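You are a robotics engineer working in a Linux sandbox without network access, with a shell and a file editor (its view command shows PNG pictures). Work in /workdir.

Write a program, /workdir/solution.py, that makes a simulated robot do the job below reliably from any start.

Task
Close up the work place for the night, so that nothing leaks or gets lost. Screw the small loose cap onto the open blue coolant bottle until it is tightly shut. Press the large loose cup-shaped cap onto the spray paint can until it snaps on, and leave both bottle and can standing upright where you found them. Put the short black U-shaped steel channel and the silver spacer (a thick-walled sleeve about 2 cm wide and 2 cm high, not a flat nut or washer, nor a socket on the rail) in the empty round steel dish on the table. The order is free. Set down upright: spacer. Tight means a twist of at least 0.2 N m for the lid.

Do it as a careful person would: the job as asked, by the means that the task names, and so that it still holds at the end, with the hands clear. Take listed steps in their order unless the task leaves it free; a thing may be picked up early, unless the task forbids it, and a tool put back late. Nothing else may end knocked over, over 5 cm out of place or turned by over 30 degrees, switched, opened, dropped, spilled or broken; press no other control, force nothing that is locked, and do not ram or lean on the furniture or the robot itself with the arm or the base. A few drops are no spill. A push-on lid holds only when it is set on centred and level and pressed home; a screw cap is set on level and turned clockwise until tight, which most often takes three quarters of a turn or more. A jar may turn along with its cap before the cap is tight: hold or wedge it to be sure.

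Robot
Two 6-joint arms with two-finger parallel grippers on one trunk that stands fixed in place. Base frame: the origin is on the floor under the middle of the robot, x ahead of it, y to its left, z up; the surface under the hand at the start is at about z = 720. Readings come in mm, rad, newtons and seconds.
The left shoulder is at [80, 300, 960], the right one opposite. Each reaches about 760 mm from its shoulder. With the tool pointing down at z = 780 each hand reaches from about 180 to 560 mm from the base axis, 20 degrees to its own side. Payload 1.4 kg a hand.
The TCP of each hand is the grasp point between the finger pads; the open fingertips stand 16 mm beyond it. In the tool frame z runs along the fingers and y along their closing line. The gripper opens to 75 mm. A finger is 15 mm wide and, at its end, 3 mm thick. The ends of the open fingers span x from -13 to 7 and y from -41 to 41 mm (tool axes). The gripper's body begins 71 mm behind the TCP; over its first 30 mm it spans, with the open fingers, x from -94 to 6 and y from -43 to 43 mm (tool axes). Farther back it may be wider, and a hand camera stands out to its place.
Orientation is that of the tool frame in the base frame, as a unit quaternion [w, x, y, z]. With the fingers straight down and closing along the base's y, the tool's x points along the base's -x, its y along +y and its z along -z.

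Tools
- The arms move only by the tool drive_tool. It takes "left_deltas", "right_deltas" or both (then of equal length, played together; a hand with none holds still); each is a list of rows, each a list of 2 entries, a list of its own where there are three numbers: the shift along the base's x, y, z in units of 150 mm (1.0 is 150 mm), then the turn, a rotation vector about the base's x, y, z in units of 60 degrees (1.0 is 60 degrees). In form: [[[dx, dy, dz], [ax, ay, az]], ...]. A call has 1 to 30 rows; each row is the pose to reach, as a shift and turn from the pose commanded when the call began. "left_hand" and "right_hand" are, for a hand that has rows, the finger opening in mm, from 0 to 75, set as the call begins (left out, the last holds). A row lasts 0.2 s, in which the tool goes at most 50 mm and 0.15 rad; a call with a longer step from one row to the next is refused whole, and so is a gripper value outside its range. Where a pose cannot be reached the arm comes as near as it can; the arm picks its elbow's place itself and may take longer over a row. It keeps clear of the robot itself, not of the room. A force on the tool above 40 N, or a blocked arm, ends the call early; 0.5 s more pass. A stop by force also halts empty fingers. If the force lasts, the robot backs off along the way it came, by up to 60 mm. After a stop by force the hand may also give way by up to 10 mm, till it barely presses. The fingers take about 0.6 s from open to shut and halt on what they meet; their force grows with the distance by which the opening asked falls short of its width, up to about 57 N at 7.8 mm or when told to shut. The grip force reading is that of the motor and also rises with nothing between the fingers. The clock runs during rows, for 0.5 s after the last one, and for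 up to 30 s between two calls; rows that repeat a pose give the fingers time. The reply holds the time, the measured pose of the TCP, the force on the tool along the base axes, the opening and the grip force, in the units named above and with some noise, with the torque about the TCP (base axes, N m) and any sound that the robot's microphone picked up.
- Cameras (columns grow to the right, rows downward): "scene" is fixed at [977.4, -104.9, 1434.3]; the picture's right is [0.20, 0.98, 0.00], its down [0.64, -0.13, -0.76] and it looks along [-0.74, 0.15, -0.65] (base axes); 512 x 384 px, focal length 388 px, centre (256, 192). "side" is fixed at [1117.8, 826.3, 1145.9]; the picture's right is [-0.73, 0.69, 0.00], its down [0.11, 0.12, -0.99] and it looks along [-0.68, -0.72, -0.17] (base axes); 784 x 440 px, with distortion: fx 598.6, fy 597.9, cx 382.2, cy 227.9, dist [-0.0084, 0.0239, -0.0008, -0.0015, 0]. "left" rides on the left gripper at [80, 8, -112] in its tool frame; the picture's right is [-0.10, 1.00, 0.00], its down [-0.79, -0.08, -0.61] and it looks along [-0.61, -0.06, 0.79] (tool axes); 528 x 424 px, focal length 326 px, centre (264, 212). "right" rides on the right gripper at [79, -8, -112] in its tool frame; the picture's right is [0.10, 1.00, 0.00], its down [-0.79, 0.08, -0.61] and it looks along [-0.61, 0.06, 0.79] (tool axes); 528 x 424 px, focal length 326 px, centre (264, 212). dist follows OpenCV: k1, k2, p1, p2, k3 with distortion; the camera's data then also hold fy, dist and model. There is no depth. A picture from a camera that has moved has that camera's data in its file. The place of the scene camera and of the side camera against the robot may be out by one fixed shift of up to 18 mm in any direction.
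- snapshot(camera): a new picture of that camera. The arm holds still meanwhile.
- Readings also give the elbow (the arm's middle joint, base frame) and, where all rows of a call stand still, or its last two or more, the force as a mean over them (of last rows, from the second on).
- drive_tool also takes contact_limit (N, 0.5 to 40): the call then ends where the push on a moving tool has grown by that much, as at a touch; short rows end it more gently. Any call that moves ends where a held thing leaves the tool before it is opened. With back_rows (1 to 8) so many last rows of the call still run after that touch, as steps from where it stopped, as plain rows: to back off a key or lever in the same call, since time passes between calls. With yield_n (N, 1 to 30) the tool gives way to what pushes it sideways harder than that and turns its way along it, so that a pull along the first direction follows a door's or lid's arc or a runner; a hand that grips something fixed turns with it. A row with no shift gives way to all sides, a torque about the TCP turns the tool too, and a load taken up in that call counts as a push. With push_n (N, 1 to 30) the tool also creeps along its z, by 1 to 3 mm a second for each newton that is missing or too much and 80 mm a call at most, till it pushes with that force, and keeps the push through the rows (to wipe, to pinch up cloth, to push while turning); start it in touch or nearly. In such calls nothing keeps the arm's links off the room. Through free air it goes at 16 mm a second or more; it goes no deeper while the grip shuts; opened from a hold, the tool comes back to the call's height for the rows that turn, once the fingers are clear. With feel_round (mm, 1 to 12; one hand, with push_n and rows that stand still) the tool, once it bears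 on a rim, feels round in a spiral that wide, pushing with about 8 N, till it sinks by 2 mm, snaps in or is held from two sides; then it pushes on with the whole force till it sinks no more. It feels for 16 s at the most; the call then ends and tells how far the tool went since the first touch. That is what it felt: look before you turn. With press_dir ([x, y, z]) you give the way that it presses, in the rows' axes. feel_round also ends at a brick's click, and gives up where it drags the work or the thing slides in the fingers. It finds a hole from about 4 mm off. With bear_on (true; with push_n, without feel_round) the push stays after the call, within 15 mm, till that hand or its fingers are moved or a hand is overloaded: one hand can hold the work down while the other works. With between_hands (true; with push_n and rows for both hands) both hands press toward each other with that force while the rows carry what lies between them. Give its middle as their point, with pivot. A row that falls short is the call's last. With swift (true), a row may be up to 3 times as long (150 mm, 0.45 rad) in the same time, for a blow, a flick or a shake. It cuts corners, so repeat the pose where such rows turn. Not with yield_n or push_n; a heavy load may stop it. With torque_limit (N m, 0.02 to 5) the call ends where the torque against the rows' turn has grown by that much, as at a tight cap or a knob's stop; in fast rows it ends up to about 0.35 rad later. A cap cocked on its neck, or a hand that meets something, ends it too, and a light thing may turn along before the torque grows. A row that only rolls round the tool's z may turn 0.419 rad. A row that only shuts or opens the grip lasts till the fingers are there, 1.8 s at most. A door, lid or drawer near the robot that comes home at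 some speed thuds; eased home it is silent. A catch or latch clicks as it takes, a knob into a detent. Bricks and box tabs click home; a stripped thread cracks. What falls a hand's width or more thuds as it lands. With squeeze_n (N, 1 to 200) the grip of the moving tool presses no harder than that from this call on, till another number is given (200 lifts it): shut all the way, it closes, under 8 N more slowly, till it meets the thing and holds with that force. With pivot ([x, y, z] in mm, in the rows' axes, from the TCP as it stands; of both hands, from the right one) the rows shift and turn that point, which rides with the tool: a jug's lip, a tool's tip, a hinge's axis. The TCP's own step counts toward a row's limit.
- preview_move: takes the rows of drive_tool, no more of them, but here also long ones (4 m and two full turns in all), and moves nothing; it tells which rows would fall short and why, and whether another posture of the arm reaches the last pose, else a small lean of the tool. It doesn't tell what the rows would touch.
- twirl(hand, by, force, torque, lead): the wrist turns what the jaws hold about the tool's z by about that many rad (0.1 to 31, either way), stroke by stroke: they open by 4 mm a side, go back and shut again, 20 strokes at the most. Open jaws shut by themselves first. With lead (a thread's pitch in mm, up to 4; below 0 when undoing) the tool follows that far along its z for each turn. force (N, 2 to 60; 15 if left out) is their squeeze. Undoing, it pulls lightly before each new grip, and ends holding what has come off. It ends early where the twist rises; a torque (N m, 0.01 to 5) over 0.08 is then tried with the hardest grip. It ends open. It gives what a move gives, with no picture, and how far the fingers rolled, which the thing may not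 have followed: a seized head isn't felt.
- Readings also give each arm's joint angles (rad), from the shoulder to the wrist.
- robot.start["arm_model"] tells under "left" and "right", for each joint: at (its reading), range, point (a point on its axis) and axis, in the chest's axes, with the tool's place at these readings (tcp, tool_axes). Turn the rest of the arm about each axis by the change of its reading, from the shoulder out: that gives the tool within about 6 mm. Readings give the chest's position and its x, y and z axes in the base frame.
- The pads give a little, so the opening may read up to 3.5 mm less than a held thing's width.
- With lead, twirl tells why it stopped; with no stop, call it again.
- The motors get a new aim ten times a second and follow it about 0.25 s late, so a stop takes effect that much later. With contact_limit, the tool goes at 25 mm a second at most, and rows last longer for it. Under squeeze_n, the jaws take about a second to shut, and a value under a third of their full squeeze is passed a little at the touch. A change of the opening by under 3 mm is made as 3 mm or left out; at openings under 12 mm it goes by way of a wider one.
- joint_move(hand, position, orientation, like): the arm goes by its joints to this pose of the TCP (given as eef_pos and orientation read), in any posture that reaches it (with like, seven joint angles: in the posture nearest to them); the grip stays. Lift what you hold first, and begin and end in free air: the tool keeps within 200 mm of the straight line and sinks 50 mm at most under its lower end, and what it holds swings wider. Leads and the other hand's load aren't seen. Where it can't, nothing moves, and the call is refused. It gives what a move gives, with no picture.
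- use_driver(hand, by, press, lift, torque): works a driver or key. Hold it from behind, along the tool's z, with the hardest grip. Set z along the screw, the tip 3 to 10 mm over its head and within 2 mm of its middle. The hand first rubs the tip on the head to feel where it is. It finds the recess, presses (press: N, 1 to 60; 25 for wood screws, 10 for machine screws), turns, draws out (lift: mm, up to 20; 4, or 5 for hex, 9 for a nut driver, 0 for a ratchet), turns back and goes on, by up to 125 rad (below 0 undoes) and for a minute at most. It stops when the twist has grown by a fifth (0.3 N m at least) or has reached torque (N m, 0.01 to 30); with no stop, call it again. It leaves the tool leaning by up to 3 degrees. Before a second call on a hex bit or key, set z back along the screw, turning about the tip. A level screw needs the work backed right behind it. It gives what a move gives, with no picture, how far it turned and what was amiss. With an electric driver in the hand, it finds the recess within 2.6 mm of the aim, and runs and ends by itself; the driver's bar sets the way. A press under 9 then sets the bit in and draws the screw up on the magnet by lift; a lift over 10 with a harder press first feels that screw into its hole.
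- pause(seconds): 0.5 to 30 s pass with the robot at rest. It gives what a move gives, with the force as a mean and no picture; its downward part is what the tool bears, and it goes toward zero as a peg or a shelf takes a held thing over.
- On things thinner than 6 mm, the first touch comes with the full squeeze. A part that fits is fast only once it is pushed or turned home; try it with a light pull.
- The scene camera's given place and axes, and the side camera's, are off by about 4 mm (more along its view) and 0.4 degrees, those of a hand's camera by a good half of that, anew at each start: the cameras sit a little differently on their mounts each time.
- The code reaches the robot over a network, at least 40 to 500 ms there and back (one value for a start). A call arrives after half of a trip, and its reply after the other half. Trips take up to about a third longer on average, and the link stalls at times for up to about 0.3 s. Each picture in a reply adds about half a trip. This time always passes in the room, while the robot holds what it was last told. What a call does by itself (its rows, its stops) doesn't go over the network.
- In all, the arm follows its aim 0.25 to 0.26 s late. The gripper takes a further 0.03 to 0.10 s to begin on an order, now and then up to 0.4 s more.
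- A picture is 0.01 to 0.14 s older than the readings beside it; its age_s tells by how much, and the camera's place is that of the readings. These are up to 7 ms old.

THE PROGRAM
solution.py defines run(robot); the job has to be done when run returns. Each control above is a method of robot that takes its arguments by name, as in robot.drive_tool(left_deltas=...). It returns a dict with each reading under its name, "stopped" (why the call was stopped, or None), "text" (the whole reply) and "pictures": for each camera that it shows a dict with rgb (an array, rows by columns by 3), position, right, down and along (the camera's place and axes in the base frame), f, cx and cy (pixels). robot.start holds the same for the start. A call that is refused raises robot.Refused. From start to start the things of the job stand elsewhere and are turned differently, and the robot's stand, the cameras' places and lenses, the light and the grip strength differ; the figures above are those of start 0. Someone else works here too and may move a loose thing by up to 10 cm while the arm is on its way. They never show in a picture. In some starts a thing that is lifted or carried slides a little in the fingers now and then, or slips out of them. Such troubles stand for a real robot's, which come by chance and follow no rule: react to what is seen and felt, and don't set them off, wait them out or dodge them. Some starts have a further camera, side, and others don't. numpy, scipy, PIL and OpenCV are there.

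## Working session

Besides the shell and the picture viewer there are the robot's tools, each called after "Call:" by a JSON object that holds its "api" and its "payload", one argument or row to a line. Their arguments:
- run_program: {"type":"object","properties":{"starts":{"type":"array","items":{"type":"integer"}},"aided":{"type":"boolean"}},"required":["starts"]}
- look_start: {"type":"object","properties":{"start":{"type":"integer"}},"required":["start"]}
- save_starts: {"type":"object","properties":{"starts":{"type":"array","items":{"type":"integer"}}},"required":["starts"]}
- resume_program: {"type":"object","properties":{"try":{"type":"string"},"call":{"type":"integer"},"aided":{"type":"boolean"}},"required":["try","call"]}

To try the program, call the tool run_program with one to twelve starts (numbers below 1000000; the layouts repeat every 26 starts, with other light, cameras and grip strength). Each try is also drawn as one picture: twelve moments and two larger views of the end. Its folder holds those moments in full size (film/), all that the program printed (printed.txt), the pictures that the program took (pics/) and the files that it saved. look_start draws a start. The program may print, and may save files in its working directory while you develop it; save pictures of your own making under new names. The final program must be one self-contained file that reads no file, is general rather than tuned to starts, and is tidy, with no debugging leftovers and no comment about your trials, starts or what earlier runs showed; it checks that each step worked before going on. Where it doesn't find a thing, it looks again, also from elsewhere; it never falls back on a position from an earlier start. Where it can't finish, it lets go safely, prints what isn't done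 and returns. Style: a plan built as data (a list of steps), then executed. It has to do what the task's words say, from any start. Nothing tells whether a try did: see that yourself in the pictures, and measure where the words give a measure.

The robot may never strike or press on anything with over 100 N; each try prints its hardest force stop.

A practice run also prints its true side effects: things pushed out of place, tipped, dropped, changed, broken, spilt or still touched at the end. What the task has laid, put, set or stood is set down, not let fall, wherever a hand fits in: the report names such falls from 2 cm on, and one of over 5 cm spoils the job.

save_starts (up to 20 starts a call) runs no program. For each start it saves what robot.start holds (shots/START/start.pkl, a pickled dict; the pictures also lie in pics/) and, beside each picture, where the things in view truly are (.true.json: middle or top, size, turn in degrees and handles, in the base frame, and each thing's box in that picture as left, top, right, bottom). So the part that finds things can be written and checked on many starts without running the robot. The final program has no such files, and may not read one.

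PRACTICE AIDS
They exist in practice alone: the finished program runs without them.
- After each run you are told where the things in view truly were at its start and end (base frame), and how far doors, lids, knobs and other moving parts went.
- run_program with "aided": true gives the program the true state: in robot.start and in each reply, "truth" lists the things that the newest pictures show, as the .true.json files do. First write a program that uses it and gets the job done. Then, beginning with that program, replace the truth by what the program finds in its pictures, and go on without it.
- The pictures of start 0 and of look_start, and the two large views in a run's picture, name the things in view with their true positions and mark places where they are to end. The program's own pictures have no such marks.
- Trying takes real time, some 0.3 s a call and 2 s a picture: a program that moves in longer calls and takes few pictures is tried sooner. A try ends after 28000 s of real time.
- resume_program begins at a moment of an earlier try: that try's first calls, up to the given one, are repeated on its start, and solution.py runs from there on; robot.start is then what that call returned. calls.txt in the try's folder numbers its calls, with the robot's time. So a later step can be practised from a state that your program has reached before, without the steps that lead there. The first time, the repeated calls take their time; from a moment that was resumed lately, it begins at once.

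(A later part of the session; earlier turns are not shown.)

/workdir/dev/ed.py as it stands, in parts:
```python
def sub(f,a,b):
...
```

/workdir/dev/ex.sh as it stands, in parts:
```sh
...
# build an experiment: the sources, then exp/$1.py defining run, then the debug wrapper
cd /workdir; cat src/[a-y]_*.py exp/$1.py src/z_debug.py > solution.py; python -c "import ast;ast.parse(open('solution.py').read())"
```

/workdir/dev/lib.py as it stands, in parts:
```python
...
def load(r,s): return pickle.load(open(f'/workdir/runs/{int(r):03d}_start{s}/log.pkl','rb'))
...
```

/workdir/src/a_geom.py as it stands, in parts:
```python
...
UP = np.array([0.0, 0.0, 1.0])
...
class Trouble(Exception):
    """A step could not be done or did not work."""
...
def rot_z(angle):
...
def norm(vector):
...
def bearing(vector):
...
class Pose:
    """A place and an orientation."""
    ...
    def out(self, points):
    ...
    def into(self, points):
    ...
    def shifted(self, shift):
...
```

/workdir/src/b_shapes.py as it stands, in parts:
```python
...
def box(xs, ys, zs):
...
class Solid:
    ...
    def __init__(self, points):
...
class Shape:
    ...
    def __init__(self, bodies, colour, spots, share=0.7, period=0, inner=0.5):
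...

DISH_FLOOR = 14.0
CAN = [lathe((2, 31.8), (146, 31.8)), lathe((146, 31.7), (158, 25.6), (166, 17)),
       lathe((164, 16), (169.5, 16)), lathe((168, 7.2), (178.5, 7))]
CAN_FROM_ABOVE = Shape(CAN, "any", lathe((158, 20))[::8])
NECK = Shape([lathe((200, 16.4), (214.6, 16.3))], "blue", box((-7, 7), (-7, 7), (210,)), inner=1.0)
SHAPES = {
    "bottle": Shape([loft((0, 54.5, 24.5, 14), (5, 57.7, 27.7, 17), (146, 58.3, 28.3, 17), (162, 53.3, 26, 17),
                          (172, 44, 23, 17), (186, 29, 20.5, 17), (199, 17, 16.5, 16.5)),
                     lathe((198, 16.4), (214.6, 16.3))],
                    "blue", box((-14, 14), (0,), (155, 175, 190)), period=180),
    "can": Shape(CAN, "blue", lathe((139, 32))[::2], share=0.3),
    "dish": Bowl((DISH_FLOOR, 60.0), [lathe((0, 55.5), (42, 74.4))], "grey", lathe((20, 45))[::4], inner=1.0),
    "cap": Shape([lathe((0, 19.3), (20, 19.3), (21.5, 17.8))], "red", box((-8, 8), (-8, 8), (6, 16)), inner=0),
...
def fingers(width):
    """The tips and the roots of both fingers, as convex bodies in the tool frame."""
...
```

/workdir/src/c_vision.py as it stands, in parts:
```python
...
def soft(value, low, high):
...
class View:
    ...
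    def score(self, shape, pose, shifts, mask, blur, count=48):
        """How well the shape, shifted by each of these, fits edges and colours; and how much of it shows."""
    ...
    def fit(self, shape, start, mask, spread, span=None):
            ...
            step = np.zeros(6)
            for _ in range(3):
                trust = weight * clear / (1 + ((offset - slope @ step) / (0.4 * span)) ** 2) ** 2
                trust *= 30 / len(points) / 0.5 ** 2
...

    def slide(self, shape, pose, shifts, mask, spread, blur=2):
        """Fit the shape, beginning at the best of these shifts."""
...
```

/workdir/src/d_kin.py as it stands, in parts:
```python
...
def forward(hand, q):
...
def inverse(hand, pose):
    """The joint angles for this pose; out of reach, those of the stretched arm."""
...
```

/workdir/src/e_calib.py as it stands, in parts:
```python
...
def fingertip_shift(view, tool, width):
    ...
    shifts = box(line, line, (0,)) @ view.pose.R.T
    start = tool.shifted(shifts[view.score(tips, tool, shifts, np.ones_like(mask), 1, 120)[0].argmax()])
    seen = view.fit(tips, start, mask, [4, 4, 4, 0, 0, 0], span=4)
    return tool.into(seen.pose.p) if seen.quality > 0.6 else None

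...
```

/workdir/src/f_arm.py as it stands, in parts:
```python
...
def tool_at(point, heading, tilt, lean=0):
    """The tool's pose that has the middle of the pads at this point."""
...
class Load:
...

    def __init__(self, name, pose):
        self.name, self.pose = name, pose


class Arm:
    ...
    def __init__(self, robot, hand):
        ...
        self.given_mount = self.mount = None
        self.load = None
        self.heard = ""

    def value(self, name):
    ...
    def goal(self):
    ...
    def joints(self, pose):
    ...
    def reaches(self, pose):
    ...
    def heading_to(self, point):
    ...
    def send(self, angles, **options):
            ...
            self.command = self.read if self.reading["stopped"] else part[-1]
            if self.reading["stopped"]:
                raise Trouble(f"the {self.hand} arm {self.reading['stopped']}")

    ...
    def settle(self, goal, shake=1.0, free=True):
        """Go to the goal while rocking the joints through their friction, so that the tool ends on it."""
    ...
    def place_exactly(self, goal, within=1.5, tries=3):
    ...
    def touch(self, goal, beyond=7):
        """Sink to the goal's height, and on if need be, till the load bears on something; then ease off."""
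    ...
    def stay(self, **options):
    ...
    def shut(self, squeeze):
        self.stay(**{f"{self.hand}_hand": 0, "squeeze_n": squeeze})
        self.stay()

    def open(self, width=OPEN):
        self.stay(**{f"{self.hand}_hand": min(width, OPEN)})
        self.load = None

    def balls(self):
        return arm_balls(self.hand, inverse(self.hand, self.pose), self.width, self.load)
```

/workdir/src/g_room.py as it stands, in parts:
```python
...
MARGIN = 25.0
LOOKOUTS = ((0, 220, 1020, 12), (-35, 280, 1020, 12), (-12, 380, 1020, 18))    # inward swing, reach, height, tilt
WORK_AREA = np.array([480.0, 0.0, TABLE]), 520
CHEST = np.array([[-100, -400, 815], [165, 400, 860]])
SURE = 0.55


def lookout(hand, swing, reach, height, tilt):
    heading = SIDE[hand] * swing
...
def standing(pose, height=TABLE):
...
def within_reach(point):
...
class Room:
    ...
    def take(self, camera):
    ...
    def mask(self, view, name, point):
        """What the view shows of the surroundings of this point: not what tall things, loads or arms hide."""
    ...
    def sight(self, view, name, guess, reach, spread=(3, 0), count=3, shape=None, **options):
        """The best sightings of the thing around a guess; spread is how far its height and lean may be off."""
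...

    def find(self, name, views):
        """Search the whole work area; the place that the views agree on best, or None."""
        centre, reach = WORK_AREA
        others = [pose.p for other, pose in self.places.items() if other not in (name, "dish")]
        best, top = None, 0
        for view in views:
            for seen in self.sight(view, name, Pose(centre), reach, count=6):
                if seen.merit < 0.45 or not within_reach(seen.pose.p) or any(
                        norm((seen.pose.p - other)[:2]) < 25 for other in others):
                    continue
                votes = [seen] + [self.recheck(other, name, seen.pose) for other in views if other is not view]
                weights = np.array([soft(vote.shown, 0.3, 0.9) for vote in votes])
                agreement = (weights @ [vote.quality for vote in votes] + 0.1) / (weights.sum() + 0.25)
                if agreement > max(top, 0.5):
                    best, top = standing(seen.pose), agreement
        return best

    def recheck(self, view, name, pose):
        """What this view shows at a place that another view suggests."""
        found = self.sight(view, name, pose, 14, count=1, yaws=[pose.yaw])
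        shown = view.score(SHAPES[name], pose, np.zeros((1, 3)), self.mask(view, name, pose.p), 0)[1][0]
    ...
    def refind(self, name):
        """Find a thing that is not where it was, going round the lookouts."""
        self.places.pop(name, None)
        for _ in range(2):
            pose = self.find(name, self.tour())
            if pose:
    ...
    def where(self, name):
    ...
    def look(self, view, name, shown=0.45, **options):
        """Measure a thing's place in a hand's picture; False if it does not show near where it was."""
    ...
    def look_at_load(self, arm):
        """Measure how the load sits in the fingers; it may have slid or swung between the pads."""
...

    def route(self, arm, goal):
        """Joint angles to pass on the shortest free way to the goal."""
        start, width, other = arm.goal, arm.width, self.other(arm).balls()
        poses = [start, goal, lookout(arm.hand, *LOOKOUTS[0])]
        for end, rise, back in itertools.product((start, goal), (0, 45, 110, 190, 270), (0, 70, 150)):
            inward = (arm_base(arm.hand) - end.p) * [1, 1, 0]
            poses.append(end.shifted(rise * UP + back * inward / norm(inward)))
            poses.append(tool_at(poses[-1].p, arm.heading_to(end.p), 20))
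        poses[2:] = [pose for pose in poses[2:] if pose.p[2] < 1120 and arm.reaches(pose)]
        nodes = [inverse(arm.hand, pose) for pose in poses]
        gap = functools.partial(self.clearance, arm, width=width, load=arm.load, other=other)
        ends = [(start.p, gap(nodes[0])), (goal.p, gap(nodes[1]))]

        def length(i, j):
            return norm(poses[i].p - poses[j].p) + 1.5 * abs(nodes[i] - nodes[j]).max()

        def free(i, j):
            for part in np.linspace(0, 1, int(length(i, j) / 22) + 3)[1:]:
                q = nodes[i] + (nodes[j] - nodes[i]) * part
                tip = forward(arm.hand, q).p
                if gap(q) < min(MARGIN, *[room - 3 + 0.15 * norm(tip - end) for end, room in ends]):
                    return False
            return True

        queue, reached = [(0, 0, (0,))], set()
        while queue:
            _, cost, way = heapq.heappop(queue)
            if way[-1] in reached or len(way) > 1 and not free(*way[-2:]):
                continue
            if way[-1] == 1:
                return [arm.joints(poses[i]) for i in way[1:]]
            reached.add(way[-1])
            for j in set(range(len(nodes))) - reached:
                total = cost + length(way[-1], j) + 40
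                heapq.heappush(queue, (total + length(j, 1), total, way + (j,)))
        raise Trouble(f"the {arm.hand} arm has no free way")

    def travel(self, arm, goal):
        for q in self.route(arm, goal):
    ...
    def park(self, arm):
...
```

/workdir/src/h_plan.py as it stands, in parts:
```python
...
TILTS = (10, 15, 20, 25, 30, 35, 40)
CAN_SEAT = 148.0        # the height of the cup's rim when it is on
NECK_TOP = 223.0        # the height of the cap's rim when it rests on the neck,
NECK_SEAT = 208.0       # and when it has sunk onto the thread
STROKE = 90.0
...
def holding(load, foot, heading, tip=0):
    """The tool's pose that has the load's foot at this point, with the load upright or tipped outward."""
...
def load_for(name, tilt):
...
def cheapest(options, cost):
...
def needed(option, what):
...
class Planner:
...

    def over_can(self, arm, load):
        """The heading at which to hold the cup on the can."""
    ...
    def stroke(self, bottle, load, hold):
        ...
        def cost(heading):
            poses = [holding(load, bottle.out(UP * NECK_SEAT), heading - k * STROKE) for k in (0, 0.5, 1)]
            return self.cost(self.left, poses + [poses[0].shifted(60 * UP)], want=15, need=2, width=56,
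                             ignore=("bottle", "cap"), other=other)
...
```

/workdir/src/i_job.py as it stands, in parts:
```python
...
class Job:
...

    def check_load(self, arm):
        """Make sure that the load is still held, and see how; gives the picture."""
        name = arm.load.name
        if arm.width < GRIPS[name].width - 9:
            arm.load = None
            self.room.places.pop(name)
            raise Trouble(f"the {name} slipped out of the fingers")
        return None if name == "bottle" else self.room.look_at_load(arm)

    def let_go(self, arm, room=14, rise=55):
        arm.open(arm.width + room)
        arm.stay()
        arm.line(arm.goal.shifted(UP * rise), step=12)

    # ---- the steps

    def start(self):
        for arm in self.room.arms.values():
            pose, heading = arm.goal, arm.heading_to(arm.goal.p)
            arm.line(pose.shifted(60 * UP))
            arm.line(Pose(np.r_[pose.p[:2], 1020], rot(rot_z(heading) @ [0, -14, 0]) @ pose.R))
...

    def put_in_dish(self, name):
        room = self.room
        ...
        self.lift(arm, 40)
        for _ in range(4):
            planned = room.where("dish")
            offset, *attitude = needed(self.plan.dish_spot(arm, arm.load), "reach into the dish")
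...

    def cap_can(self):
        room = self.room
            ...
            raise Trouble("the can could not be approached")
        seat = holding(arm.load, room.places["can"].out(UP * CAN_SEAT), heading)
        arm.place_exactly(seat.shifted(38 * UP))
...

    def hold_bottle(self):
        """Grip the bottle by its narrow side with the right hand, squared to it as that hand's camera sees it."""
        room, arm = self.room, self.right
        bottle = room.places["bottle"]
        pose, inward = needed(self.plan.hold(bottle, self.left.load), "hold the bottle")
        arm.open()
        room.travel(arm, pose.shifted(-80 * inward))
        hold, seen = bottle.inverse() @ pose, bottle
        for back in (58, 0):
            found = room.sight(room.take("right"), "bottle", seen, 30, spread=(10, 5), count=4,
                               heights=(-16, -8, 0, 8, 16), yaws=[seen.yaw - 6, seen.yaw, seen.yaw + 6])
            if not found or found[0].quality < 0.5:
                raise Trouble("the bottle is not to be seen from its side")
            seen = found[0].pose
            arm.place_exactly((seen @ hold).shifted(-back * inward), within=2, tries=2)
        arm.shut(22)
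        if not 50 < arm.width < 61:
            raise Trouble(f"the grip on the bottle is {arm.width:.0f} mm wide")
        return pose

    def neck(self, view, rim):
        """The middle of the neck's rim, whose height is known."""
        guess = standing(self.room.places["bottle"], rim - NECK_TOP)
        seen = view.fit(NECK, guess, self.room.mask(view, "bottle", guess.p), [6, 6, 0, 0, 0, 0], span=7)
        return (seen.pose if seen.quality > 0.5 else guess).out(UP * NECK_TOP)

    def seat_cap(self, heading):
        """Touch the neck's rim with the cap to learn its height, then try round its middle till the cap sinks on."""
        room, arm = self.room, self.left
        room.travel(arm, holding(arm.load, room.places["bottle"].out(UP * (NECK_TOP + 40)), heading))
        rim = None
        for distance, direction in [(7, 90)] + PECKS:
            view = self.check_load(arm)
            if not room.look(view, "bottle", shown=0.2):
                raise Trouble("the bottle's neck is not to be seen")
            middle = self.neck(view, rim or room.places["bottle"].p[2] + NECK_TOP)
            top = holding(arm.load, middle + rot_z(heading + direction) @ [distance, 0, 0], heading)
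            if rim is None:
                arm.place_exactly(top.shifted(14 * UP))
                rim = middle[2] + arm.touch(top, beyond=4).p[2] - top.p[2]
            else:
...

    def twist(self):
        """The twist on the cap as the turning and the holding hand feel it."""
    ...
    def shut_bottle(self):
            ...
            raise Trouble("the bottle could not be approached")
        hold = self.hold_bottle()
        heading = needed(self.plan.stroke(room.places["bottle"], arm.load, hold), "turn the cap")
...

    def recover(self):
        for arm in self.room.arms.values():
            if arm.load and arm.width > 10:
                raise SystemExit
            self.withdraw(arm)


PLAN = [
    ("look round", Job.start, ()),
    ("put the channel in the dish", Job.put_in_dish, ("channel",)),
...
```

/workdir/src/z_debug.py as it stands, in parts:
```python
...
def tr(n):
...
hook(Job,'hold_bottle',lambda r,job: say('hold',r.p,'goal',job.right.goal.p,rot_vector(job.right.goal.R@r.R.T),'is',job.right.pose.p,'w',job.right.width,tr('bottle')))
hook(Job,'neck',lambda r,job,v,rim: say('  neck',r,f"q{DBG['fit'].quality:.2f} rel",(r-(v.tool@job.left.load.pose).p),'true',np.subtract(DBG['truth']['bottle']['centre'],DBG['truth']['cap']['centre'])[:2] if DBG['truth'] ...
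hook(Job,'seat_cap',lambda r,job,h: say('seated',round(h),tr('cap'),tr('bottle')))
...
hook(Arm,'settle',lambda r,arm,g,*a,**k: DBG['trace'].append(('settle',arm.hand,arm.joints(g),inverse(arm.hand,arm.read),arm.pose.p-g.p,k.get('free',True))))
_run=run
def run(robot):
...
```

```bash
cd /workdir; python - <<'E'
import sys; sys.path.insert(0,'dev')
from ed import *
sub('b_shapes.py','(DISH_FLOOR, 60.0)','(13, 63)')
sub('b_shapes.py','DISH_FLOOR = 14.0\n','')
sub('h_plan.py','CAN_SEAT = ','DISH_FLOOR = 14.0\nCAN_SEAT = ')
sub('e_calib.py','''    start = tool.shifted(shifts[view.score(tips, tool, shifts, np.ones_like(mask), 1, 120)[0].argmax()])
''','''    start = tool.shifted(shifts[view.score(tips, tool, shifts, np.ones_like(mask), 1, 120)[0].argmax()])
''')
# slips
sub('f_arm.py','''            if self.reading["stopped"]:
                raise''','''            if self.reading["stopped"]:
                raise''')
between('g_room.py','    def route(','    def travel(','''    def route(self, arm, goal):
        """Joint angles to pass on the shortest free way to the goal."""
        start, other = arm.goal, self.other(arm).balls()
        poses = [start, goal, lookout(arm.hand, *LOOKOUTS[0])]
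        for end, rise, back, aside in itertools.product((start, goal), (0, 45, 110, 190, 270), (0, 70, 150), (0, -90, 90)):
            heading = arm.heading_to(end.p)
            poses.append(end.shifted(rot_z(heading) @ [-back, aside, rise]))
            poses += [tool_at(poses[-1].p, heading, tilt) for tilt in (20, 45)]
        poses[2:] = [pose for pose in poses[2:] if pose.p[2] < 1120 and arm.reaches(pose)]
        nodes, tips = np.array([inverse(arm.hand, pose) for pose in poses]), np.array([pose.p for pose in poses])
        lengths = norm(tips[:, None] - tips) + 1.5 * abs(nodes[:, None] - nodes).max(2)
        gap = functools.partial(self.clearance, arm, width=arm.width, load=arm.load, other=other)
        at_ends = np.array([gap(nodes[0]), gap(nodes[1])])

        def clear(q):
            """The margin may shrink toward an end of the way that is itself close to something."""
            return gap(q) > min(MARGIN, *(at_ends - 3 + 0.15 * norm(forward(arm.hand, q).p - tips[:2])))

        usable = functools.cache(lambda j: clear(nodes[j]))
        queue, reached = [(0, 0, (0,))], set()
        for _ in range(20000):
            if not queue:
                break
            _, cost, way = heapq.heappop(queue)
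            i, j = way[-2:] if len(way) > 1 else (0, 0)
            between = np.linspace(nodes[i], nodes[j], int(lengths[i, j] / 22) + 3)[1:-1]
            if j in reached or not usable(j) or not all(clear(q) for q in between):
                continue
            if j == 1:
                return [arm.joints(poses[k]) for k in way[1:]]
            reached.add(j)
            for k in set(range(len(nodes))) - reached:
                total = cost + lengths[j, k] + 40
                heapq.heappush(queue, (total + lengths[k, 1], total, way + (k,)))
        raise Trouble(f"the {arm.hand} arm has no free way")

''')
between('g_room.py','    def find(','    def recheck(','''    def find(self, name, views):
        """Search the table, and the dish for what belongs there; the place that the views agree on best, or None."""
        areas = [WORK_AREA]
        if name in FOR_THE_DISH and "dish" in self.places:
            areas.append((self.places["dish"].out(UP * DISH_FLOOR), 55))
        others = [pose.p for other, pose in self.places.items() if other not in (name, "dish")]
        best, top = None, 0.5
        for view, (centre, reach) in itertools.product(views, areas):
            for seen in self.sight(view, name, Pose(centre), reach, count=6):
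                if seen.merit < 0.45 or not within_reach(seen.pose.p) or any(
                        norm((seen.pose.p - other)[:2]) < 20 for other in others):
                    continue
                votes = [seen] + [self.recheck(other, name, seen.pose) for other in views if other is not view]
                weights = np.array([soft(vote.shown, 0.3, 0.9) for vote in votes])
                agreement = (weights @ [vote.quality for vote in votes] + 0.1) / (weights.sum() + 0.25)
                if agreement > top:
                    best, top = standing(seen.pose, centre[2]), agreement
        return best

''')
sub('h_plan.py','DISH_FLOOR = 14.0\n','')
sub('g_room.py','SURE = 0.55\n','SURE = 0.55\nDISH_FLOOR = 14.0\nFOR_THE_DISH = ("channel", "spacer")\n')
sub('h_plan.py','''    def over_can(''','''    def vantage(self, arm, pose):
        """A pose behind this one, from which the hand's camera sees what is under it."""
        back = rot_z(bearing(pose.R[:, 1]) - 90) @ [-1, 0, 0]
        options = [(55 - away + rise / 3, pose.shifted(away * back + rise * UP))
                   for away in (55, 40, 25, 0) for rise in (0, 25)]
        return cheapest(options, lambda choice: self.cost(arm, [choice], load=arm.load, width=arm.width))[1] or pose

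    def over_can(''')
sub('f_arm.py','''    def __init__(self, name, pose):
        self.name, self.pose = name, pose
''','''    def __init__(self, name, pose):
        self.name, self.pose = name, pose
''')

between('i_job.py','    def check_load(','    def let_go(','''    def check_load(self, arm):
        """Make sure that the load is still held, and see how; gives the picture."""
        if not arm.holds():
            raise Trouble(f"the {arm.load.name} slipped out of the fingers")
        return None if arm.load.name == "bottle" else self.room.look_at_load(arm)

    def bring(self, arm, target, choose, pose_for, **options):
        """Carry the load to where it has a thing in view, following that thing if it has been moved."""
        room = self.room
        for _ in range(4):
            planned = room.where(target)
            choice = needed(choose(), f"reach the {target}")
            room.travel(arm, pose_for(planned, choice))
            if not room.look(self.check_load(arm), target, **options):
                room.refind(target)
            elif norm((room.places[target].p - planned.p)[:2]) < 20:
                return choice
        raise Trouble(f"the {target} could not be approached")

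''')
between('i_job.py','    def put_in_dish(','    def cap_can(','''    def in_dish(self, name):
        return norm((self.room.where(name).p - self.room.where("dish").p)[:2]) < 52

    def put_in_dish(self, name):
        room, plan = self.room, self.plan
        if self.in_dish(name):
            return
        arm = self.take(name, lambda: plan.grasp(
            name, room.arms.values(), lambda arm, tilt: plan.dish_spot(arm, load_for(name, tilt))[0]))
        self.lift(arm, 40)
        offset, *attitude = self.bring(
            arm, "dish", lambda: plan.dish_spot(arm, arm.load),
            lambda dish, spot: plan.vantage(arm, holding(arm.load, dish.p + spot[0] + 60 * UP, *spot[1:])))
        foot = room.places["dish"].p + offset
        room.travel(arm, holding(arm.load, foot + 55 * UP, *attitude))
        arm.settle(holding(arm.load, foot + 20 * UP, *attitude))
        self.check_load(arm)
        arm.touch(holding(arm.load, foot, *attitude), beyond=4)
        room.places[name] = standing(arm.pose @ arm.load.pose, foot[2])
        self.let_go(arm, rise=60)
        room.travel(arm, plan.vantage(arm, arm.goal))
        if not room.look(room.take(arm.hand), name):
            room.refind(name)
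        if not self.in_dish(name):
            raise Trouble(f"the {name} does not stand in the dish")
        room.park(arm)

''')
between('i_job.py','''        for _ in range(4):
            planned = room.where("can")''','        seat = holding(','''        heading = self.bring(arm, "can", lambda: self.plan.over_can(arm, arm.load),
                             lambda can, heading: holding(arm.load, can.out(UP * 225), heading),
                             shown=0.2, shape=CAN_FROM_ABOVE)
''')
between('i_job.py','''        for _ in range(4):
            planned = room.where("bottle")''','        hold = self.hold_bottle()','''        self.bring(arm, "bottle", lambda: self.plan.hold(room.places["bottle"], arm.load),
                   lambda bottle, _: holding(arm.load, bottle.out(UP * (NECK_TOP + 60)), arm.heading_to(bottle.p)),
                   shown=0.2)
''')
between('i_job.py','    def hold_bottle(','    def twist(','''    def hold_bottle(self):
        """Grip the bottle by its narrow side with the right hand, centred on it as that hand's camera sees it."""
        room, arm = self.room, self.right
        bottle = room.places["bottle"]
        pose, inward = needed(self.plan.hold(bottle, self.left.load), "hold the bottle")
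        arm.open()
        room.travel(arm, pose.shifted(-80 * inward))
        arm.settle(pose.shifted(-62 * inward))
        view = room.take("right")
        shifts = box((-6, 0, 6), np.arange(-20, 20.1, 2), (0,)) @ bottle.R.T
        seen = view.slide(SHAPES["bottle"], bottle, shifts, view.open, [2, 10, 2, 3, 0, 0])
        if seen.quality < 0.4:
            raise Trouble("the bottle is not to be seen from its side")
        pose = pose.shifted(bottle.R[:, 1] * bottle.into(seen.pose.out(bottle.into(pose.p)))[1])
        arm.settle(pose.shifted(-50 * inward))
        arm.place_exactly(pose, within=2, tries=2)
        arm.shut(22)
        if not 50 < arm.width < 61:
            raise Trouble(f"the grip on the bottle is {arm.width:.0f} mm wide")
        return pose

    def neck(self, view, guess, reach):
        """The middle of the neck's rim, near a guess whose height is trusted."""
        line = np.arange(-reach, reach + 0.1, 1.5)
        foot = Pose(guess - UP * NECK_TOP)
        seen = view.slide(NECK, foot, box(line, line, (0,)), self.room.mask(view, "bottle", foot.p), [4, 4, 0, 0, 0, 0])
        return (seen.pose if seen.quality > 0.4 else foot).out(UP * NECK_TOP)

    def seat_cap(self, heading):
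        """Touch the neck's rim with the cap to learn its height, then try round its middle till the cap sinks on."""
        arm, middle = self.left, self.room.places["bottle"].out(UP * NECK_TOP)
        self.room.travel(arm, holding(arm.load, middle + 36 * UP, heading))
        for count, (distance, direction) in enumerate([(7, 90)] + PECKS):
            middle = self.neck(self.check_load(arm), middle, 6 if count > 1 else 15)
            top = holding(arm.load, middle + rot_z(heading + direction) @ [distance, 0, 0], heading)
            if count == 0:
                arm.place_exactly(top.shifted(14 * UP))
                middle[2] += arm.touch(top, beyond=4).p[2] - top.p[2]
            else:
                arm.settle(top.shifted(7 * UP))
                arm.place_exactly(top.shifted(4 * UP), within=0.8)
                arm.settle(top.shifted(-7 * UP), free=False)
                if arm.pose.p[2] < top.p[2] - 3:
                    arm.touch(top.shifted((NECK_SEAT - NECK_TOP) * UP))
                    if arm.pose.p[2] < top.p[2] - 10:
                        return (arm.pose @ arm.load.pose).p
                middle[2] += arm.pose.p[2] - top.p[2]
            arm.line(Pose(np.r_[top.p[:2], arm.pose.p[2] + 32], top.R), step=8)
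        raise Trouble("the cap does not sink onto the neck")

''')
between('i_job.py','    def recover(','\n\nPLAN','''    def recover(self):
        for arm in self.room.arms.values():
            if arm.load and not arm.holds():
                self.room.places.pop(arm.load.name, None)
                arm.load = None
            if arm.load:
                raise SystemExit
            self.withdraw(arm)
''')
sub('i_job.py','for _ in range(2):\n            try','for _ in range(3):\n            try')
sub('f_arm.py','''    def balls(self):''','''    def holds(self):
        """Whether the load is still between the fingers."""
        return "left the tool" not in (self.reading["stopped"] or "") and self.width > self.grip - 7

    def balls(self):''')
sub('f_arm.py','''        self.stay()

    def open''','''        self.stay()
        self.grip = self.width

    def open''')
sub('f_arm.py','''        self.load = None
        self.heard''','''        self.load = None
        self.grip = 0.0     # the opening at which the fingers last came to rest on something
        self.heard''')
sub('h_plan.py','''poses = [holding(load, bottle.out(UP * NECK_SEAT), heading - k * STROKE) for k in (0, 0.5, 1)]
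            return self.cost(self.left, poses + [poses[0].shifted(60 * UP)], want=15, need=2, width=56,''','''poses = [holding(load, bottle.out(UP * NECK_SEAT), heading - k * STROKE) for k in np.linspace(0, 1, 4)]
            return self.cost(self.left, poses + [poses[0].shifted(60 * UP)], want=20, need=2, width=68,''')
sub('z_debug.py','''lambda r,job,v,rim: say(''','''lambda r,job,v,*a: say(''')
sub('z_debug.py','''_run=run''','''def _slip(job):
    for arm in job.room.arms.values():
        if arm.load and not arm.holds():
            n=arm.load.name; job.room.robot.pause(seconds=1.5); job.room.take(arm.hand); job.room.take('scene')
            say('SLIP',n,'at',(arm.pose@arm.load.pose).p,tr(n),DBG['truth'].get(n,{}).get('size'))
hook(Job,'recover',None,_slip)
def _slide(r,v,shape,*a,**k):
    if shape is SHAPES['bottle']:
        v.entry['fits'].append(('bottle',pk(r.pose),r.quality)); say(f"  [{len(DBG['log'])-1}] side",r.pose.p,f'lean{r.pose.lean:.1f} q{r.quality:.2f} s{r.shown:.2f}',tr('bottle'))
hook(View,'slide',_slide)
_run=run''')
E
cat dev/plantest.py | head -40; dev/mk.sh; time python dev/plantest.py 2>&1 | tail -30
```

```text
import sys; sys.path.insert(0,'/workdir/dev')
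from lib import *; import json,types
def layout(s):
    th={}
    for f in glob.glob(f'/workdir/shots/{s}/pics/*.true.json'): th.update(things(json.load(open(f))['things']))
    pl={n:tpose(th[n]) for n in SHAPES if n in th}
    if 'cap' not in pl: pl['cap']=pl['cup'].shifted([20,420,0])
    if 'dish' not in pl: pl['dish']=Pose({12:[529,36,720]}.get(s,[pl['cup'].p[0]+30,-30,720]))
    return pl
def mkjob(s):
    st=pickle.load(open(f'/workdir/shots/{s}/start.pkl','rb'))
    for h in SIDE:
        P=lookout(h,*LOOKOUTS[0]); st[h+'_eef_pos']=P.p; st[h+'_orientation']=np.roll(Rotation.from_matrix(P.R).as_quat(),1)
    job=Job(types.SimpleNamespace(start=st)); job.room.places=layout(s); return job
def G(o): g=o[1]; return f'{g.arm.hand[0]} h{g.heading:.0f} t{g.tilt} l{g.lean} o{g.opening} c{o[0]:.0f}|' if g else 'NONE|'
def plan(job):
    room=job.room; P=job.plan; out=[]
    for n in ('channel','spacer'):
        o=P.grasp(n,room.arms.values(),lambda a,t:P.dish_spot(a,load_for(n,t))[0]); out+=[n[:2],G(o)]
        if o[1]: l=load_for(n,o[1].tilt); d=P.dish_spot(o[1].arm,l)[1]; room.places[n]=standing(holding(l,room.places["dish"].p+d[0],*d[1:])@l.pose,734); out+=[round(norm(d[0][:2])),d[2]]
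    out+=['cup',G(P.grasp('cup',room.arms.values(),lambda a,t:P.over_can(a,load_for('cup',t))[0]))]
    room.places['cup']=room.places['can'].shifted(UP*148)
    c,sp=P.working_spot(); B=room.places['bottle']
    if sp: out+=['bot',(sp.p-B.p)[:2].astype(int),round(wrap(sp.yaw-B.yaw)),'cap',G(P.cap_grasp(sp))]
    else: out+=['bot NONE']
    return out
if __name__=='__main__':
  for s in range(26):
    t0=time.time(); print(s,*plan(mkjob(s)),f't{time.time()-t0:.0f}')
0 ch r h23 t20 l-11 o72 c66| 24 12 sp r h45 t20 l0 o50 c4| 33 0 cup r h40 t20 l0 o75 c4| bot [0 0] 0 cap l h-57 t20 l0 o68 c46| t5
1 ch l h-2 t20 l0 o72 c16| 24 6 sp l h-52 t20 l0 o50 c8| 33 0 cup r h70 t10 l0 o75 c21| bot [0 0] 0 cap l h-72 t20 l0 o68 c21| t3
2 ch l h-0 t20 l0 o72 c13| 24 0 sp l h12 t10 l0 o50 c20| 33 0 cup r h-14 t15 l0 o75 c7| bot [0 0] 0 cap l h39 t20 l0 o68 c22| t2
3 ch l h-86 t35 l0 o72 c33| 24 6 sp l h-28 t30 l0 o50 c8| 24 0 cup r h54 t20 l0 o75 c6| bot [0 0] 0 cap l h-56 t20 l0 o68 c13| t2
4 ch l h-33 t35 l0 o72 c17| 24 0 sp l h25 t25 l11 o50 c43| 33 0 cup r h40 t10 l0 o75 c22| bot [0 0] 0 cap l h18 t15 l0 o68 c37| t4
5 ch r h-4 t35 l0 o72 c31| 24 0 sp r h45 t20 l0 o50 c4| 33 0 cup r h-21 t15 l0 o75 c34| bot [0 0] 0 cap l h4 t20 l0 o68 c10| t1
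6 ch r h110 t30 l0 o72 c37| 24 12 sp r h19 t30 l0 o50 c9| 24 0 cup r h-27 t25 l0 o75 c11| bot [0 0] -56 cap l h-30 t30 l0 o68 c18| t4
7 ch l h-36 t40 l0 o72 c57| 24 0 sp l h-40 t30 l0 o50 c17| 33 0 cup r h9 t15 l0 o75 c18| bot [0 0] -85 cap l h-56 t20 l0 o68 c12| t6
8 ch l h-41 t30 l0 o72 c24| 24 12 sp l h-30 t30 l0 o50 c11| 33 0 cup r h39 t20 l0 o75 c4| bot [0 0] 66 cap l h-56 t20 l0 o68 c12| t6
9 ch l h-94 t35 l0 o72 c42| 24 12 sp l h-39 t35 l0 o50 c19| 24 0 cup r h78 t40 l0 o75 c26| bot [0 0] 54 cap l h-1 t20 l0 o68 c10| t5
10 ch r h23 t30 l0 o72 c13| 24 0 sp r h50 t25 l0 o50 c7| 33 0 cup r h46 t20 l0 o75 c4| bot [-40   0] -18 cap l h9 t20 l0 o68 c10| t7
11 ch r h-74 t25 l0 o72 c31| 24 6 sp r h40 t20 l0 o50 c4| 33 0 cup r h78 t20 l0 o75 c9| bot [0 0] 0 cap l h29 t25 l0 o68 c13| t1
12 ch l h-61 t25 l0 o72 c10| 24 0 sp l h-75 t35 l0 o50 c30| 24 0 cup r h10 t20 l0 o75 c0| bot [0 0] -41 cap l h3 t15 l0 o68 c17| t11
13 ch l h-7 t20 l0 o62 c46| 24 0 sp l h-11 t30 l0 o50 c10| 24 0 cup r h16 t20 l0 o75 c0| bot [-40   0] -50 cap l h-66 t20 l0 o68 c28| t10
14 ch r h-1 t30 l0 o72 c15| 24 0 sp r h43 t35 l0 o50 c18| 24 0 cup r h48 t20 l0 o75 c6| bot [0 0] 0 cap l h-1 t20 l0 o68 c42| t2
15 ch r h7 t25 l0 o72 c13| 24 6 sp r h-25 t25 l0 o50 c14| 33 0 cup r h-12 t15 l0 o75 c17| bot [0 0] 0 cap l h-46 t20 l0 o68 c18| t2
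16 ch r h-4 t30 l0 o72 c20| 24 6 sp r h61 t30 l0 o50 c15| 24 0 cup r h48 t10 l0 o75 c23| bot [0 0] 0 cap l h-61 t25 l0 o68 c23| t2
17 ch r h-27 t25 l0 o72 c21| 24 6 sp r h42 t35 l0 o50 c21| 24 0 cup r h69 t15 l0 o75 c13| bot [0 0] 0 cap l h34 t20 l0 o68 c19| t2
18 ch l h-41 t30 l0 o72 c14| 24 0 sp r h52 t30 l0 o50 c13| 24 0 cup r h-20 t20 l0 o75 c4| bot [0 0] -41 cap l h18 t15 l0 o68 c29| t9
19 ch r h46 t25 l0 o72 c14| 24 0 sp r h47 t20 l0 o50 c10| 24 0 cup r h18 t20 l0 o75 c2| bot [0 0] 0 cap l h29 t25 l0 o68 c46| t3
20 ch r h59 t25 l0 o72 c11| 24 0 sp r h-4 t35 l0 o50 c32| 24 0 cup r h-20 t10 l0 o75 c35| bot [0 0] 0 cap l h-27 t15 l0 o68 c58| t9
21 ch r h-4 t40 l0 o72 c39| 24 0 sp r h37 t25 l0 o50 c7| 33 0 cup r h-6 t15 l0 o75 c10| bot [0 0] -51 cap l h19 t20 l0 o68 c16| t6
22 ch l h-16 t40 l0 o72 c40| 24 0 sp r h79 t30 l0 o50 c23| 33 0 cup r h39 t20 l0 o75 c4| bot [0 0] 0 cap l h19 t20 l0 o68 c10| t2
23 ch r h-34 t25 l0 o72 c26| 24 12 sp r h5 t30 l0 o50 c19| 24 0 cup r h-42 t20 l0 o75 c6| bot [0 0] 58 cap l h-16 t20 l0 o68 c6| t3
24 ch r h59 t35 l0 o72 c44| 24 12 sp r h43 t35 l0 o50 c20| 33 0 cup r h-22 t25 l0 o75 c15| bot [0 0] -49 cap l h5 t30 l0 o68 c17| t6
25 ch l h8 t30 l0 o62 c44| 24 12 sp l h-44 t30 l0 o50 c9| 33 0 cup r h-21 t20 l0 o75 c4| bot [0 0] 0 cap l h-56 t20 l0 o68 c12| t2
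real	1m55.090s
user	1m55.132s
sys	0m0.083s
```

Call:
{"api": "run_program", "payload": {
  "starts": [0,2,3,4,6,7,8,9],
  "aided": true
}}

```text
start 0: the program ran to its end; ended at 642 s after 318 calls; force stops 0; side effects: none; picture: runs/028_start0/film.png
truly, at the start (base frame, mm): coolant bottle middle [430.0, 225.0, 831.0], turned -151.0 degrees; spray can middle [346.0, -219.0, 809.0], turned -113.0 degrees; steel channel middle [333.0, -127.0, 733.0], turned 113.0 degrees; dish top [562.0, -40.0, 734.0], turned 83.0 degrees; steel spacer middle [349.0, -12.0, 730.0], turned -147.0 degrees; lid middle [520.0, -220.0, 746.0], turned -90.0 degrees; cross screwdriver middle [615.0, -400.0, 735.0], turned -86.0 degrees; lid middle [540.0, 200.0, 731.0], turned -90.0 degrees; flat screwdriver middle [665.0, -420.0, 735.0], turned -83.0 degrees; washer middle [600.0, 290.0, 721.0], turned -90.0 degrees; washer middle [600.0, 350.0, 721.0], turned -90.0 degrees; steel parts dish middle [562.0, -40.0, 741.0], turned 83.0 degrees; washer middle [608.0, 320.0, 721.0], turned -90.0 degrees; nut middle [607.0, 454.0, 724.0], turned -40.0 degrees; nut middle [601.0, 482.0, 724.0], turned -65.0 degrees; sponge middle [750.0, -330.0, 736.0]
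truly, at the end (base frame, mm): coolant bottle middle [465.0, 228.0, 831.0], turned -168.0 degrees; spray can middle [346.0, -219.0, 809.0], turned -113.0 degrees; steel channel middle [577.0, -33.0, 747.0], turned 117.0 degrees; dish top [562.0, -40.0, 734.0], turned 83.0 degrees; steel spacer middle [527.0, -60.0, 744.0], turned -163.0 degrees; lid middle [346.0, -219.0, 893.0], turned -110.0 degrees; lid middle [465.0, 228.0, 935.0], turned 47.0 degrees; washer middle [600.0, 290.0, 721.0], turned -90.0 degrees; washer middle [600.0, 350.0, 721.0], turned -90.0 degrees; washer middle [608.0, 320.0, 721.0], turned -90.0 degrees; cross screwdriver middle [615.0, -400.0, 735.0], turned -86.0 degrees
truly, parts that move: pliers handle turns from 0 (shut) to 28 (open) degrees: 0 at the start, 0 to 0 on the way, 0 at the end

start 2: the program ran to its end; ended at 427 s after 205 calls; force stops 0; side effects: none; picture: runs/028_start2/film.png
truly, at the start (base frame, mm): coolant bottle middle [390.0, 260.0, 831.0], turned -138.0 degrees; spray can middle [405.0, -240.0, 809.0], turned -61.0 degrees; steel channel middle [345.0, 73.0, 733.0], turned -90.0 degrees; dish top [501.0, 8.0, 734.0], turned -105.0 degrees; steel spacer middle [450.0, 171.0, 730.0], turned -99.0 degrees; lid middle [540.0, 250.0, 731.0], turned -90.0 degrees; washer middle [600.0, 340.0, 721.0], turned -90.0 degrees; washer middle [608.0, 370.0, 721.0], turned -90.0 degrees; washer middle [600.0, 400.0, 721.0], turned -90.0 degrees; nut middle [607.0, 504.0, 724.0], turned -40.0 degrees; lid middle [520.0, -170.0, 746.0], turned -90.0 degrees; nut middle [601.0, 532.0, 724.0], turned -65.0 degrees; nut middle [595.0, 560.0, 724.0], turned -90.0 degrees; hex key middle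 [730.0, 480.0, 722.0], turned -140.0 degrees; steel parts dish middle [501.0, 8.0, 741.0], turned -105.0 degrees; cross screwdriver middle [615.0, -350.0, 735.0], turned -86.0 degrees
truly, at the end (base frame, mm): coolant bottle middle [394.0, 251.0, 832.0], turned -146.0 degrees; spray can middle [405.0, -240.0, 809.0], turned -61.0 degrees; steel channel middle [521.0, -6.0, 747.0], turned -124.0 degrees; dish top [501.0, 8.0, 734.0], turned -105.0 degrees; steel spacer middle [470.0, 27.0, 744.0], turned -143.0 degrees; lid middle [394.0, 251.0, 936.0], turned -39.0 degrees; lid middle [405.0, -240.0, 893.0], turned -69.0 degrees; washer middle [600.0, 340.0, 721.0], turned -90.0 degrees; cross screwdriver middle [615.0, -350.0, 735.0], turned -86.0 degrees; washer middle [600.0, 400.0, 721.0], turned -90.0 degrees; washer middle [608.0, 370.0, 721.0], turned -90.0 degrees
truly, parts that move: pliers handle turns from 0 (shut) to 28 (open) degrees: 0 at the start, 0 to 0 on the way, 0 at the end

start 3: the program ran to its end; ended at 503 s after 233 calls; force stops 0; side effects: none; picture: runs/028_start3/film.png
truly, at the start (base frame, mm): coolant bottle middle [426.0, 301.0, 831.0], turned 75.0 degrees; spray can middle [429.0, -231.0, 809.0], turned -94.0 degrees; steel channel middle [470.0, -137.0, 733.0], turned 4.0 degrees; dish top [607.0, 36.0, 734.0], turned -82.0 degrees; steel spacer middle [397.0, 121.0, 730.0], turned 21.0 degrees; lid middle [570.0, -220.0, 746.0], turned -90.0 degrees; cross screwdriver middle [665.0, -400.0, 735.0], turned -86.0 degrees; nut middle [645.0, 510.0, 724.0], turned -90.0 degrees; flat screwdriver middle [715.0, -420.0, 735.0], turned -83.0 degrees; nut middle [651.0, 482.0, 724.0], turned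 -65.0 degrees; socket middle [662.0, 586.0, 742.0], turned -90.0 degrees; socket middle [662.0, 619.0, 742.0], turned -90.0 degrees; nut middle [657.0, 454.0, 724.0], turned -40.0 degrees; socket middle [662.0, 652.0, 742.0], turned -90.0 degrees; washer middle [650.0, 350.0, 721.0], turned -90.0 degrees; steel parts dish middle [607.0, 36.0, 741.0], turned -82.0 degrees
truly, at the end (base frame, mm): coolant bottle middle [434.0, 301.0, 832.0], turned 71.0 degrees; spray can middle [429.0, -231.0, 809.0], turned -94.0 degrees; steel channel middle [626.0, 28.0, 747.0], turned 66.0 degrees; dish top [607.0, 36.0, 734.0], turned -82.0 degrees; steel spacer middle [574.0, 54.0, 744.0], turned 23.0 degrees; lid middle [434.0, 301.0, 936.0], turned 86.0 degrees; lid middle [429.0, -231.0, 893.0], turned -136.0 degrees
truly, parts that move: pliers handle turns from 0 (shut) to 28 (open) degrees: 0 at the start, 0 to 0 on the way, 0 at the end

start 4: the program ran to its end; ended at 240 s after 115 calls; force stops 0; side effects: motor oil/cap is still touched; picture: runs/028_start4/film.png
truly, at the start (base frame, mm): coolant bottle middle [460.0, 258.0, 831.0], turned 70.0 degrees; spray can middle [407.0, -211.0, 809.0], turned -79.0 degrees; steel channel middle [375.0, -77.0, 733.0], turned 57.0 degrees; dish top [543.0, -35.0, 734.0], turned 120.0 degrees; steel spacer middle [483.0, 145.0, 730.0], turned 60.0 degrees; lid middle [520.0, -220.0, 746.0], turned -90.0 degrees; cross screwdriver middle [615.0, -400.0, 735.0], turned -86.0 degrees; lid middle [540.0, 200.0, 731.0], turned -90.0 degrees; flat screwdriver middle [665.0, -420.0, 735.0], turned -83.0 degrees; washer middle [600.0, 290.0, 721.0], turned -90.0 degrees; steel parts dish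 middle [543.0, -35.0, 741.0], turned 120.0 degrees; washer middle [600.0, 350.0, 721.0], turned -90.0 degrees; washer middle [608.0, 320.0, 721.0], turned -90.0 degrees; nut middle [607.0, 454.0, 724.0], turned -40.0 degrees; nut middle [601.0, 482.0, 724.0], turned -65.0 degrees; sponge middle [750.0, -330.0, 736.0]
truly, at the end (base frame, mm): coolant bottle middle [460.0, 258.0, 831.0], turned 70.0 degrees; spray can middle [408.0, -211.0, 809.0], turned -79.0 degrees; steel channel middle [561.0, -45.0, 747.0], turned 55.0 degrees; dish top [543.0, -35.0, 734.0], turned 120.0 degrees; steel spacer middle [515.0, -15.0, 744.0], turned 57.0 degrees; lid middle [535.0, 201.0, 761.0], turned -90.0 degrees; washer middle [600.0, 290.0, 721.0], turned -90.0 degrees; washer middle [608.0, 320.0, 721.0], turned -90.0 degrees; washer middle [600.0, 350.0, 721.0], turned -90.0 degrees; lid middle [408.0, -211.0, 893.0], turned -21.0 degrees; steel parts dish middle [543.0, -35.0, 741.0], turned 120.0 degrees; nut middle [607.0, 454.0, 724.0], turned -40.0 degrees; long tube offcut middle [767.0, 55.0, 728.0], turned -90.0 degrees; nut middle [601.0, 482.0, 724.0], turned -65.0 degrees; hex key middle [730.0, 430.0, 722.0], turned -140.0 degrees; nut middle [595.0, 510.0, 724.0], turned -90.0 degrees
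truly, parts that move: pliers handle turns from 0 (shut) to 28 (open) degrees: 0 at the start, 0 to 0 on the way, 0 at the end

start 6: the program ran to its end; ended at 654 s after 318 calls; force stops 0; side effects: none; picture: runs/028_start6/film.png
truly, at the start (base frame, mm): coolant bottle middle [484.0, 101.0, 831.0], turned 119.0 degrees; spray can middle [499.0, -345.0, 809.0], turned -158.0 degrees; steel channel middle [480.0, -74.0, 733.0], turned -160.0 degrees; dish top [648.0, -108.0, 734.0], turned -149.0 degrees; steel spacer middle [505.0, -147.0, 730.0], turned 25.0 degrees; lid middle [620.0, -270.0, 746.0], turned -90.0 degrees; lid middle [640.0, 150.0, 731.0], turned -90.0 degrees; washer middle [700.0, 300.0, 721.0], turned -90.0 degrees; washer middle [700.0, 240.0, 721.0], turned -90.0 degrees; washer middle [708.0, 270.0, 721.0], turned -90.0 degrees; steel parts dish middle [648.0, -108.0, 741.0], turned -149.0 degrees; nut middle [707.0, 404.0, 724.0], turned -40.0 degrees; nut middle [701.0, 432.0, 724.0], turned -65.0 degrees; nut middle [695.0, 460.0, 724.0], turned -90.0 degrees; cross screwdriver middle [715.0, -450.0, 735.0], turned -86.0 degrees; socket middle [712.0, 536.0, 742.0], turned -90.0 degrees
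truly, at the end (base frame, mm): coolant bottle middle [484.0, 105.0, 831.0], turned 118.0 degrees; spray can middle [501.0, -345.0, 809.0], turned -158.0 degrees; steel channel middle [669.0, -103.0, 747.0], turned 109.0 degrees; dish top [648.0, -108.0, 734.0], turned -149.0 degrees; steel spacer middle [613.0, -121.0, 744.0], turned 20.0 degrees; lid middle [501.0, -345.0, 893.0], turned -85.0 degrees; lid middle [484.0, 105.0, 935.0], turned 91.0 degrees
truly, parts that move: pliers handle turns from 0 (shut) to 28 (open) degrees: 0 at the start, 0 to 0 on the way, 0 at the end

start 7: the program ran to its end; ended at 607 s after 271 calls; force stops 0; side effects: none; picture: runs/028_start7/film.png
truly, at the start (base frame, mm): coolant bottle middle [444.0, 155.0, 831.0], turned -45.0 degrees; spray can middle [496.0, -314.0, 809.0], turned 7.0 degrees; steel channel middle [558.0, -105.0, 733.0], turned 54.0 degrees; dish top [614.0, 32.0, 734.0], turned 163.0 degrees; steel spacer middle [386.0, 27.0, 730.0], turned 137.0 degrees; lid middle [570.0, -220.0, 746.0], turned -90.0 degrees; lid middle [590.0, 200.0, 731.0], turned -90.0 degrees; washer middle [650.0, 290.0, 721.0], turned -90.0 degrees; washer middle [650.0, 350.0, 721.0], turned -90.0 degrees; washer middle [658.0, 320.0, 721.0], turned -90.0 degrees; cross screwdriver middle [665.0, -400.0, 735.0], turned -86.0 degrees; nut middle [657.0, 454.0, 724.0], turned -40.0 degrees; nut middle [651.0, 482.0, 724.0], turned -65.0 degrees; flat screwdriver middle [715.0, -420.0, 735.0], turned -83.0 degrees; nut middle [645.0, 510.0, 724.0], turned -90.0 degrees; steel parts dish middle [614.0, 32.0, 741.0], turned 163.0 degrees
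truly, at the end (base frame, mm): coolant bottle middle [442.0, 154.0, 832.0], turned -45.0 degrees; spray can middle [497.0, -314.0, 809.0], turned 6.0 degrees; steel channel middle [634.0, 32.0, 747.0], turned 85.0 degrees; dish top [614.0, 32.0, 734.0], turned 163.0 degrees; steel spacer middle [592.0, 44.0, 744.0], turned 178.0 degrees; lid middle [442.0, 154.0, 936.0], turned 136.0 degrees; lid middle [497.0, -314.0, 893.0], turned -101.0 degrees
truly, parts that move: pliers handle turns from 0 (shut) to 28 (open) degrees: 0 at the start, 0 to 0 on the way, 0 at the end

start 8: the program ran to its end; ended at 735 s after 347 calls; force stops 0; side effects: none; picture: runs/028_start8/film.png
truly, at the start (base frame, mm): coolant bottle middle [427.0, 231.0, 831.0], turned -11.0 degrees; spray can middle [416.0, -186.0, 809.0], turned 58.0 degrees; steel channel middle [463.0, -22.0, 733.0], turned 49.0 degrees; dish top [614.0, 16.0, 734.0], turned -166.0 degrees; steel spacer middle [382.0, 116.0, 730.0], turned -17.0 degrees; lid middle [570.0, -220.0, 746.0], turned -90.0 degrees; cross screwdriver middle [665.0, -400.0, 735.0], turned -86.0 degrees; lid middle [590.0, 200.0, 731.0], turned -90.0 degrees; flat screwdriver middle [715.0, -420.0, 735.0], turned -83.0 degrees; washer middle [650.0, 290.0, 721.0], turned -90.0 degrees; washer middle [650.0, 350.0, 721.0], turned -90.0 degrees; washer middle [658.0, 320.0, 721.0], turned -90.0 degrees; steel parts dish middle [614.0, 16.0, 741.0], turned -166.0 degrees; nut middle [657.0, 454.0, 724.0], turned -40.0 degrees; nut middle [651.0, 482.0, 724.0], turned -65.0 degrees; insulating tape middle [675.0, -585.0, 729.0], turned -90.0 degrees
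truly, at the end (base frame, mm): coolant bottle middle [425.0, 231.0, 832.0], turned 53.0 degrees; spray can middle [416.0, -186.0, 809.0], turned 59.0 degrees; steel channel middle [633.0, 8.0, 747.0], turned 63.0 degrees; dish top [614.0, 16.0, 734.0], turned -166.0 degrees; steel spacer middle [591.0, 27.0, 744.0], turned -13.0 degrees; lid middle [425.0, 231.0, 936.0], turned 73.0 degrees; lid middle [416.0, -186.0, 893.0], turned -110.0 degrees
truly, parts that move: pliers handle turns from 0 (shut) to 28 (open) degrees: 0 at the start, 0 to 0 on the way, 0 at the end

start 9: the program ran to its end; ended at 243 s after 122 calls; force stops 0; side effects: spray paint tipped; spray paint was pushed out of place; spray paint/cap is still touched; picture: runs/028_start9/film.png
truly, at the start (base frame, mm): coolant bottle middle [429.0, 255.0, 831.0], turned -178.0 degrees; spray can middle [543.0, -176.0, 809.0], turned 109.0 degrees; steel channel middle [432.0, -100.0, 733.0], turned -4.0 degrees; dish top [614.0, -26.0, 734.0], turned 179.0 degrees; steel spacer middle [475.0, -32.0, 730.0], turned -172.0 degrees; lid middle [570.0, -270.0, 746.0], turned -90.0 degrees; cross screwdriver middle [665.0, -450.0, 735.0], turned -86.0 degrees; lid middle [590.0, 150.0, 731.0], turned -90.0 degrees; steel parts dish middle [614.0, -26.0, 741.0], turned 179.0 degrees; flat screwdriver middle [715.0, -470.0, 735.0], turned -83.0 degrees; washer middle [650.0, 300.0, 721.0], turned -90.0 degrees; washer middle [658.0, 270.0, 721.0], turned -90.0 degrees; nut middle [657.0, 404.0, 724.0], turned -40.0 degrees; nut middle [651.0, 432.0, 724.0], turned -65.0 degrees; nut middle [645.0, 460.0, 724.0], turned -90.0 degrees; sponge middle [800.0, -380.0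, 736.0]
truly, at the end (base frame, mm): coolant bottle middle [429.0, 255.0, 831.0], turned -178.0 degrees; spray can middle [424.0, -161.0, 753.0], turned 82.0 degrees; steel channel middle [629.0, -20.0, 747.0], turned -63.0 degrees; dish top [614.0, -26.0, 734.0], turned 179.0 degrees; steel spacer middle [582.0, -44.0, 744.0], turned 172.0 degrees; lid middle [255.0, -294.0, 938.0], turned -163.0 degrees; lid middle [590.0, 150.0, 731.0], turned -90.0 degrees
truly, parts that move: pliers handle turns from 0 (shut) to 28 (open) degrees: 0 at the start, 0 to 0 on the way, 0 at the end
```

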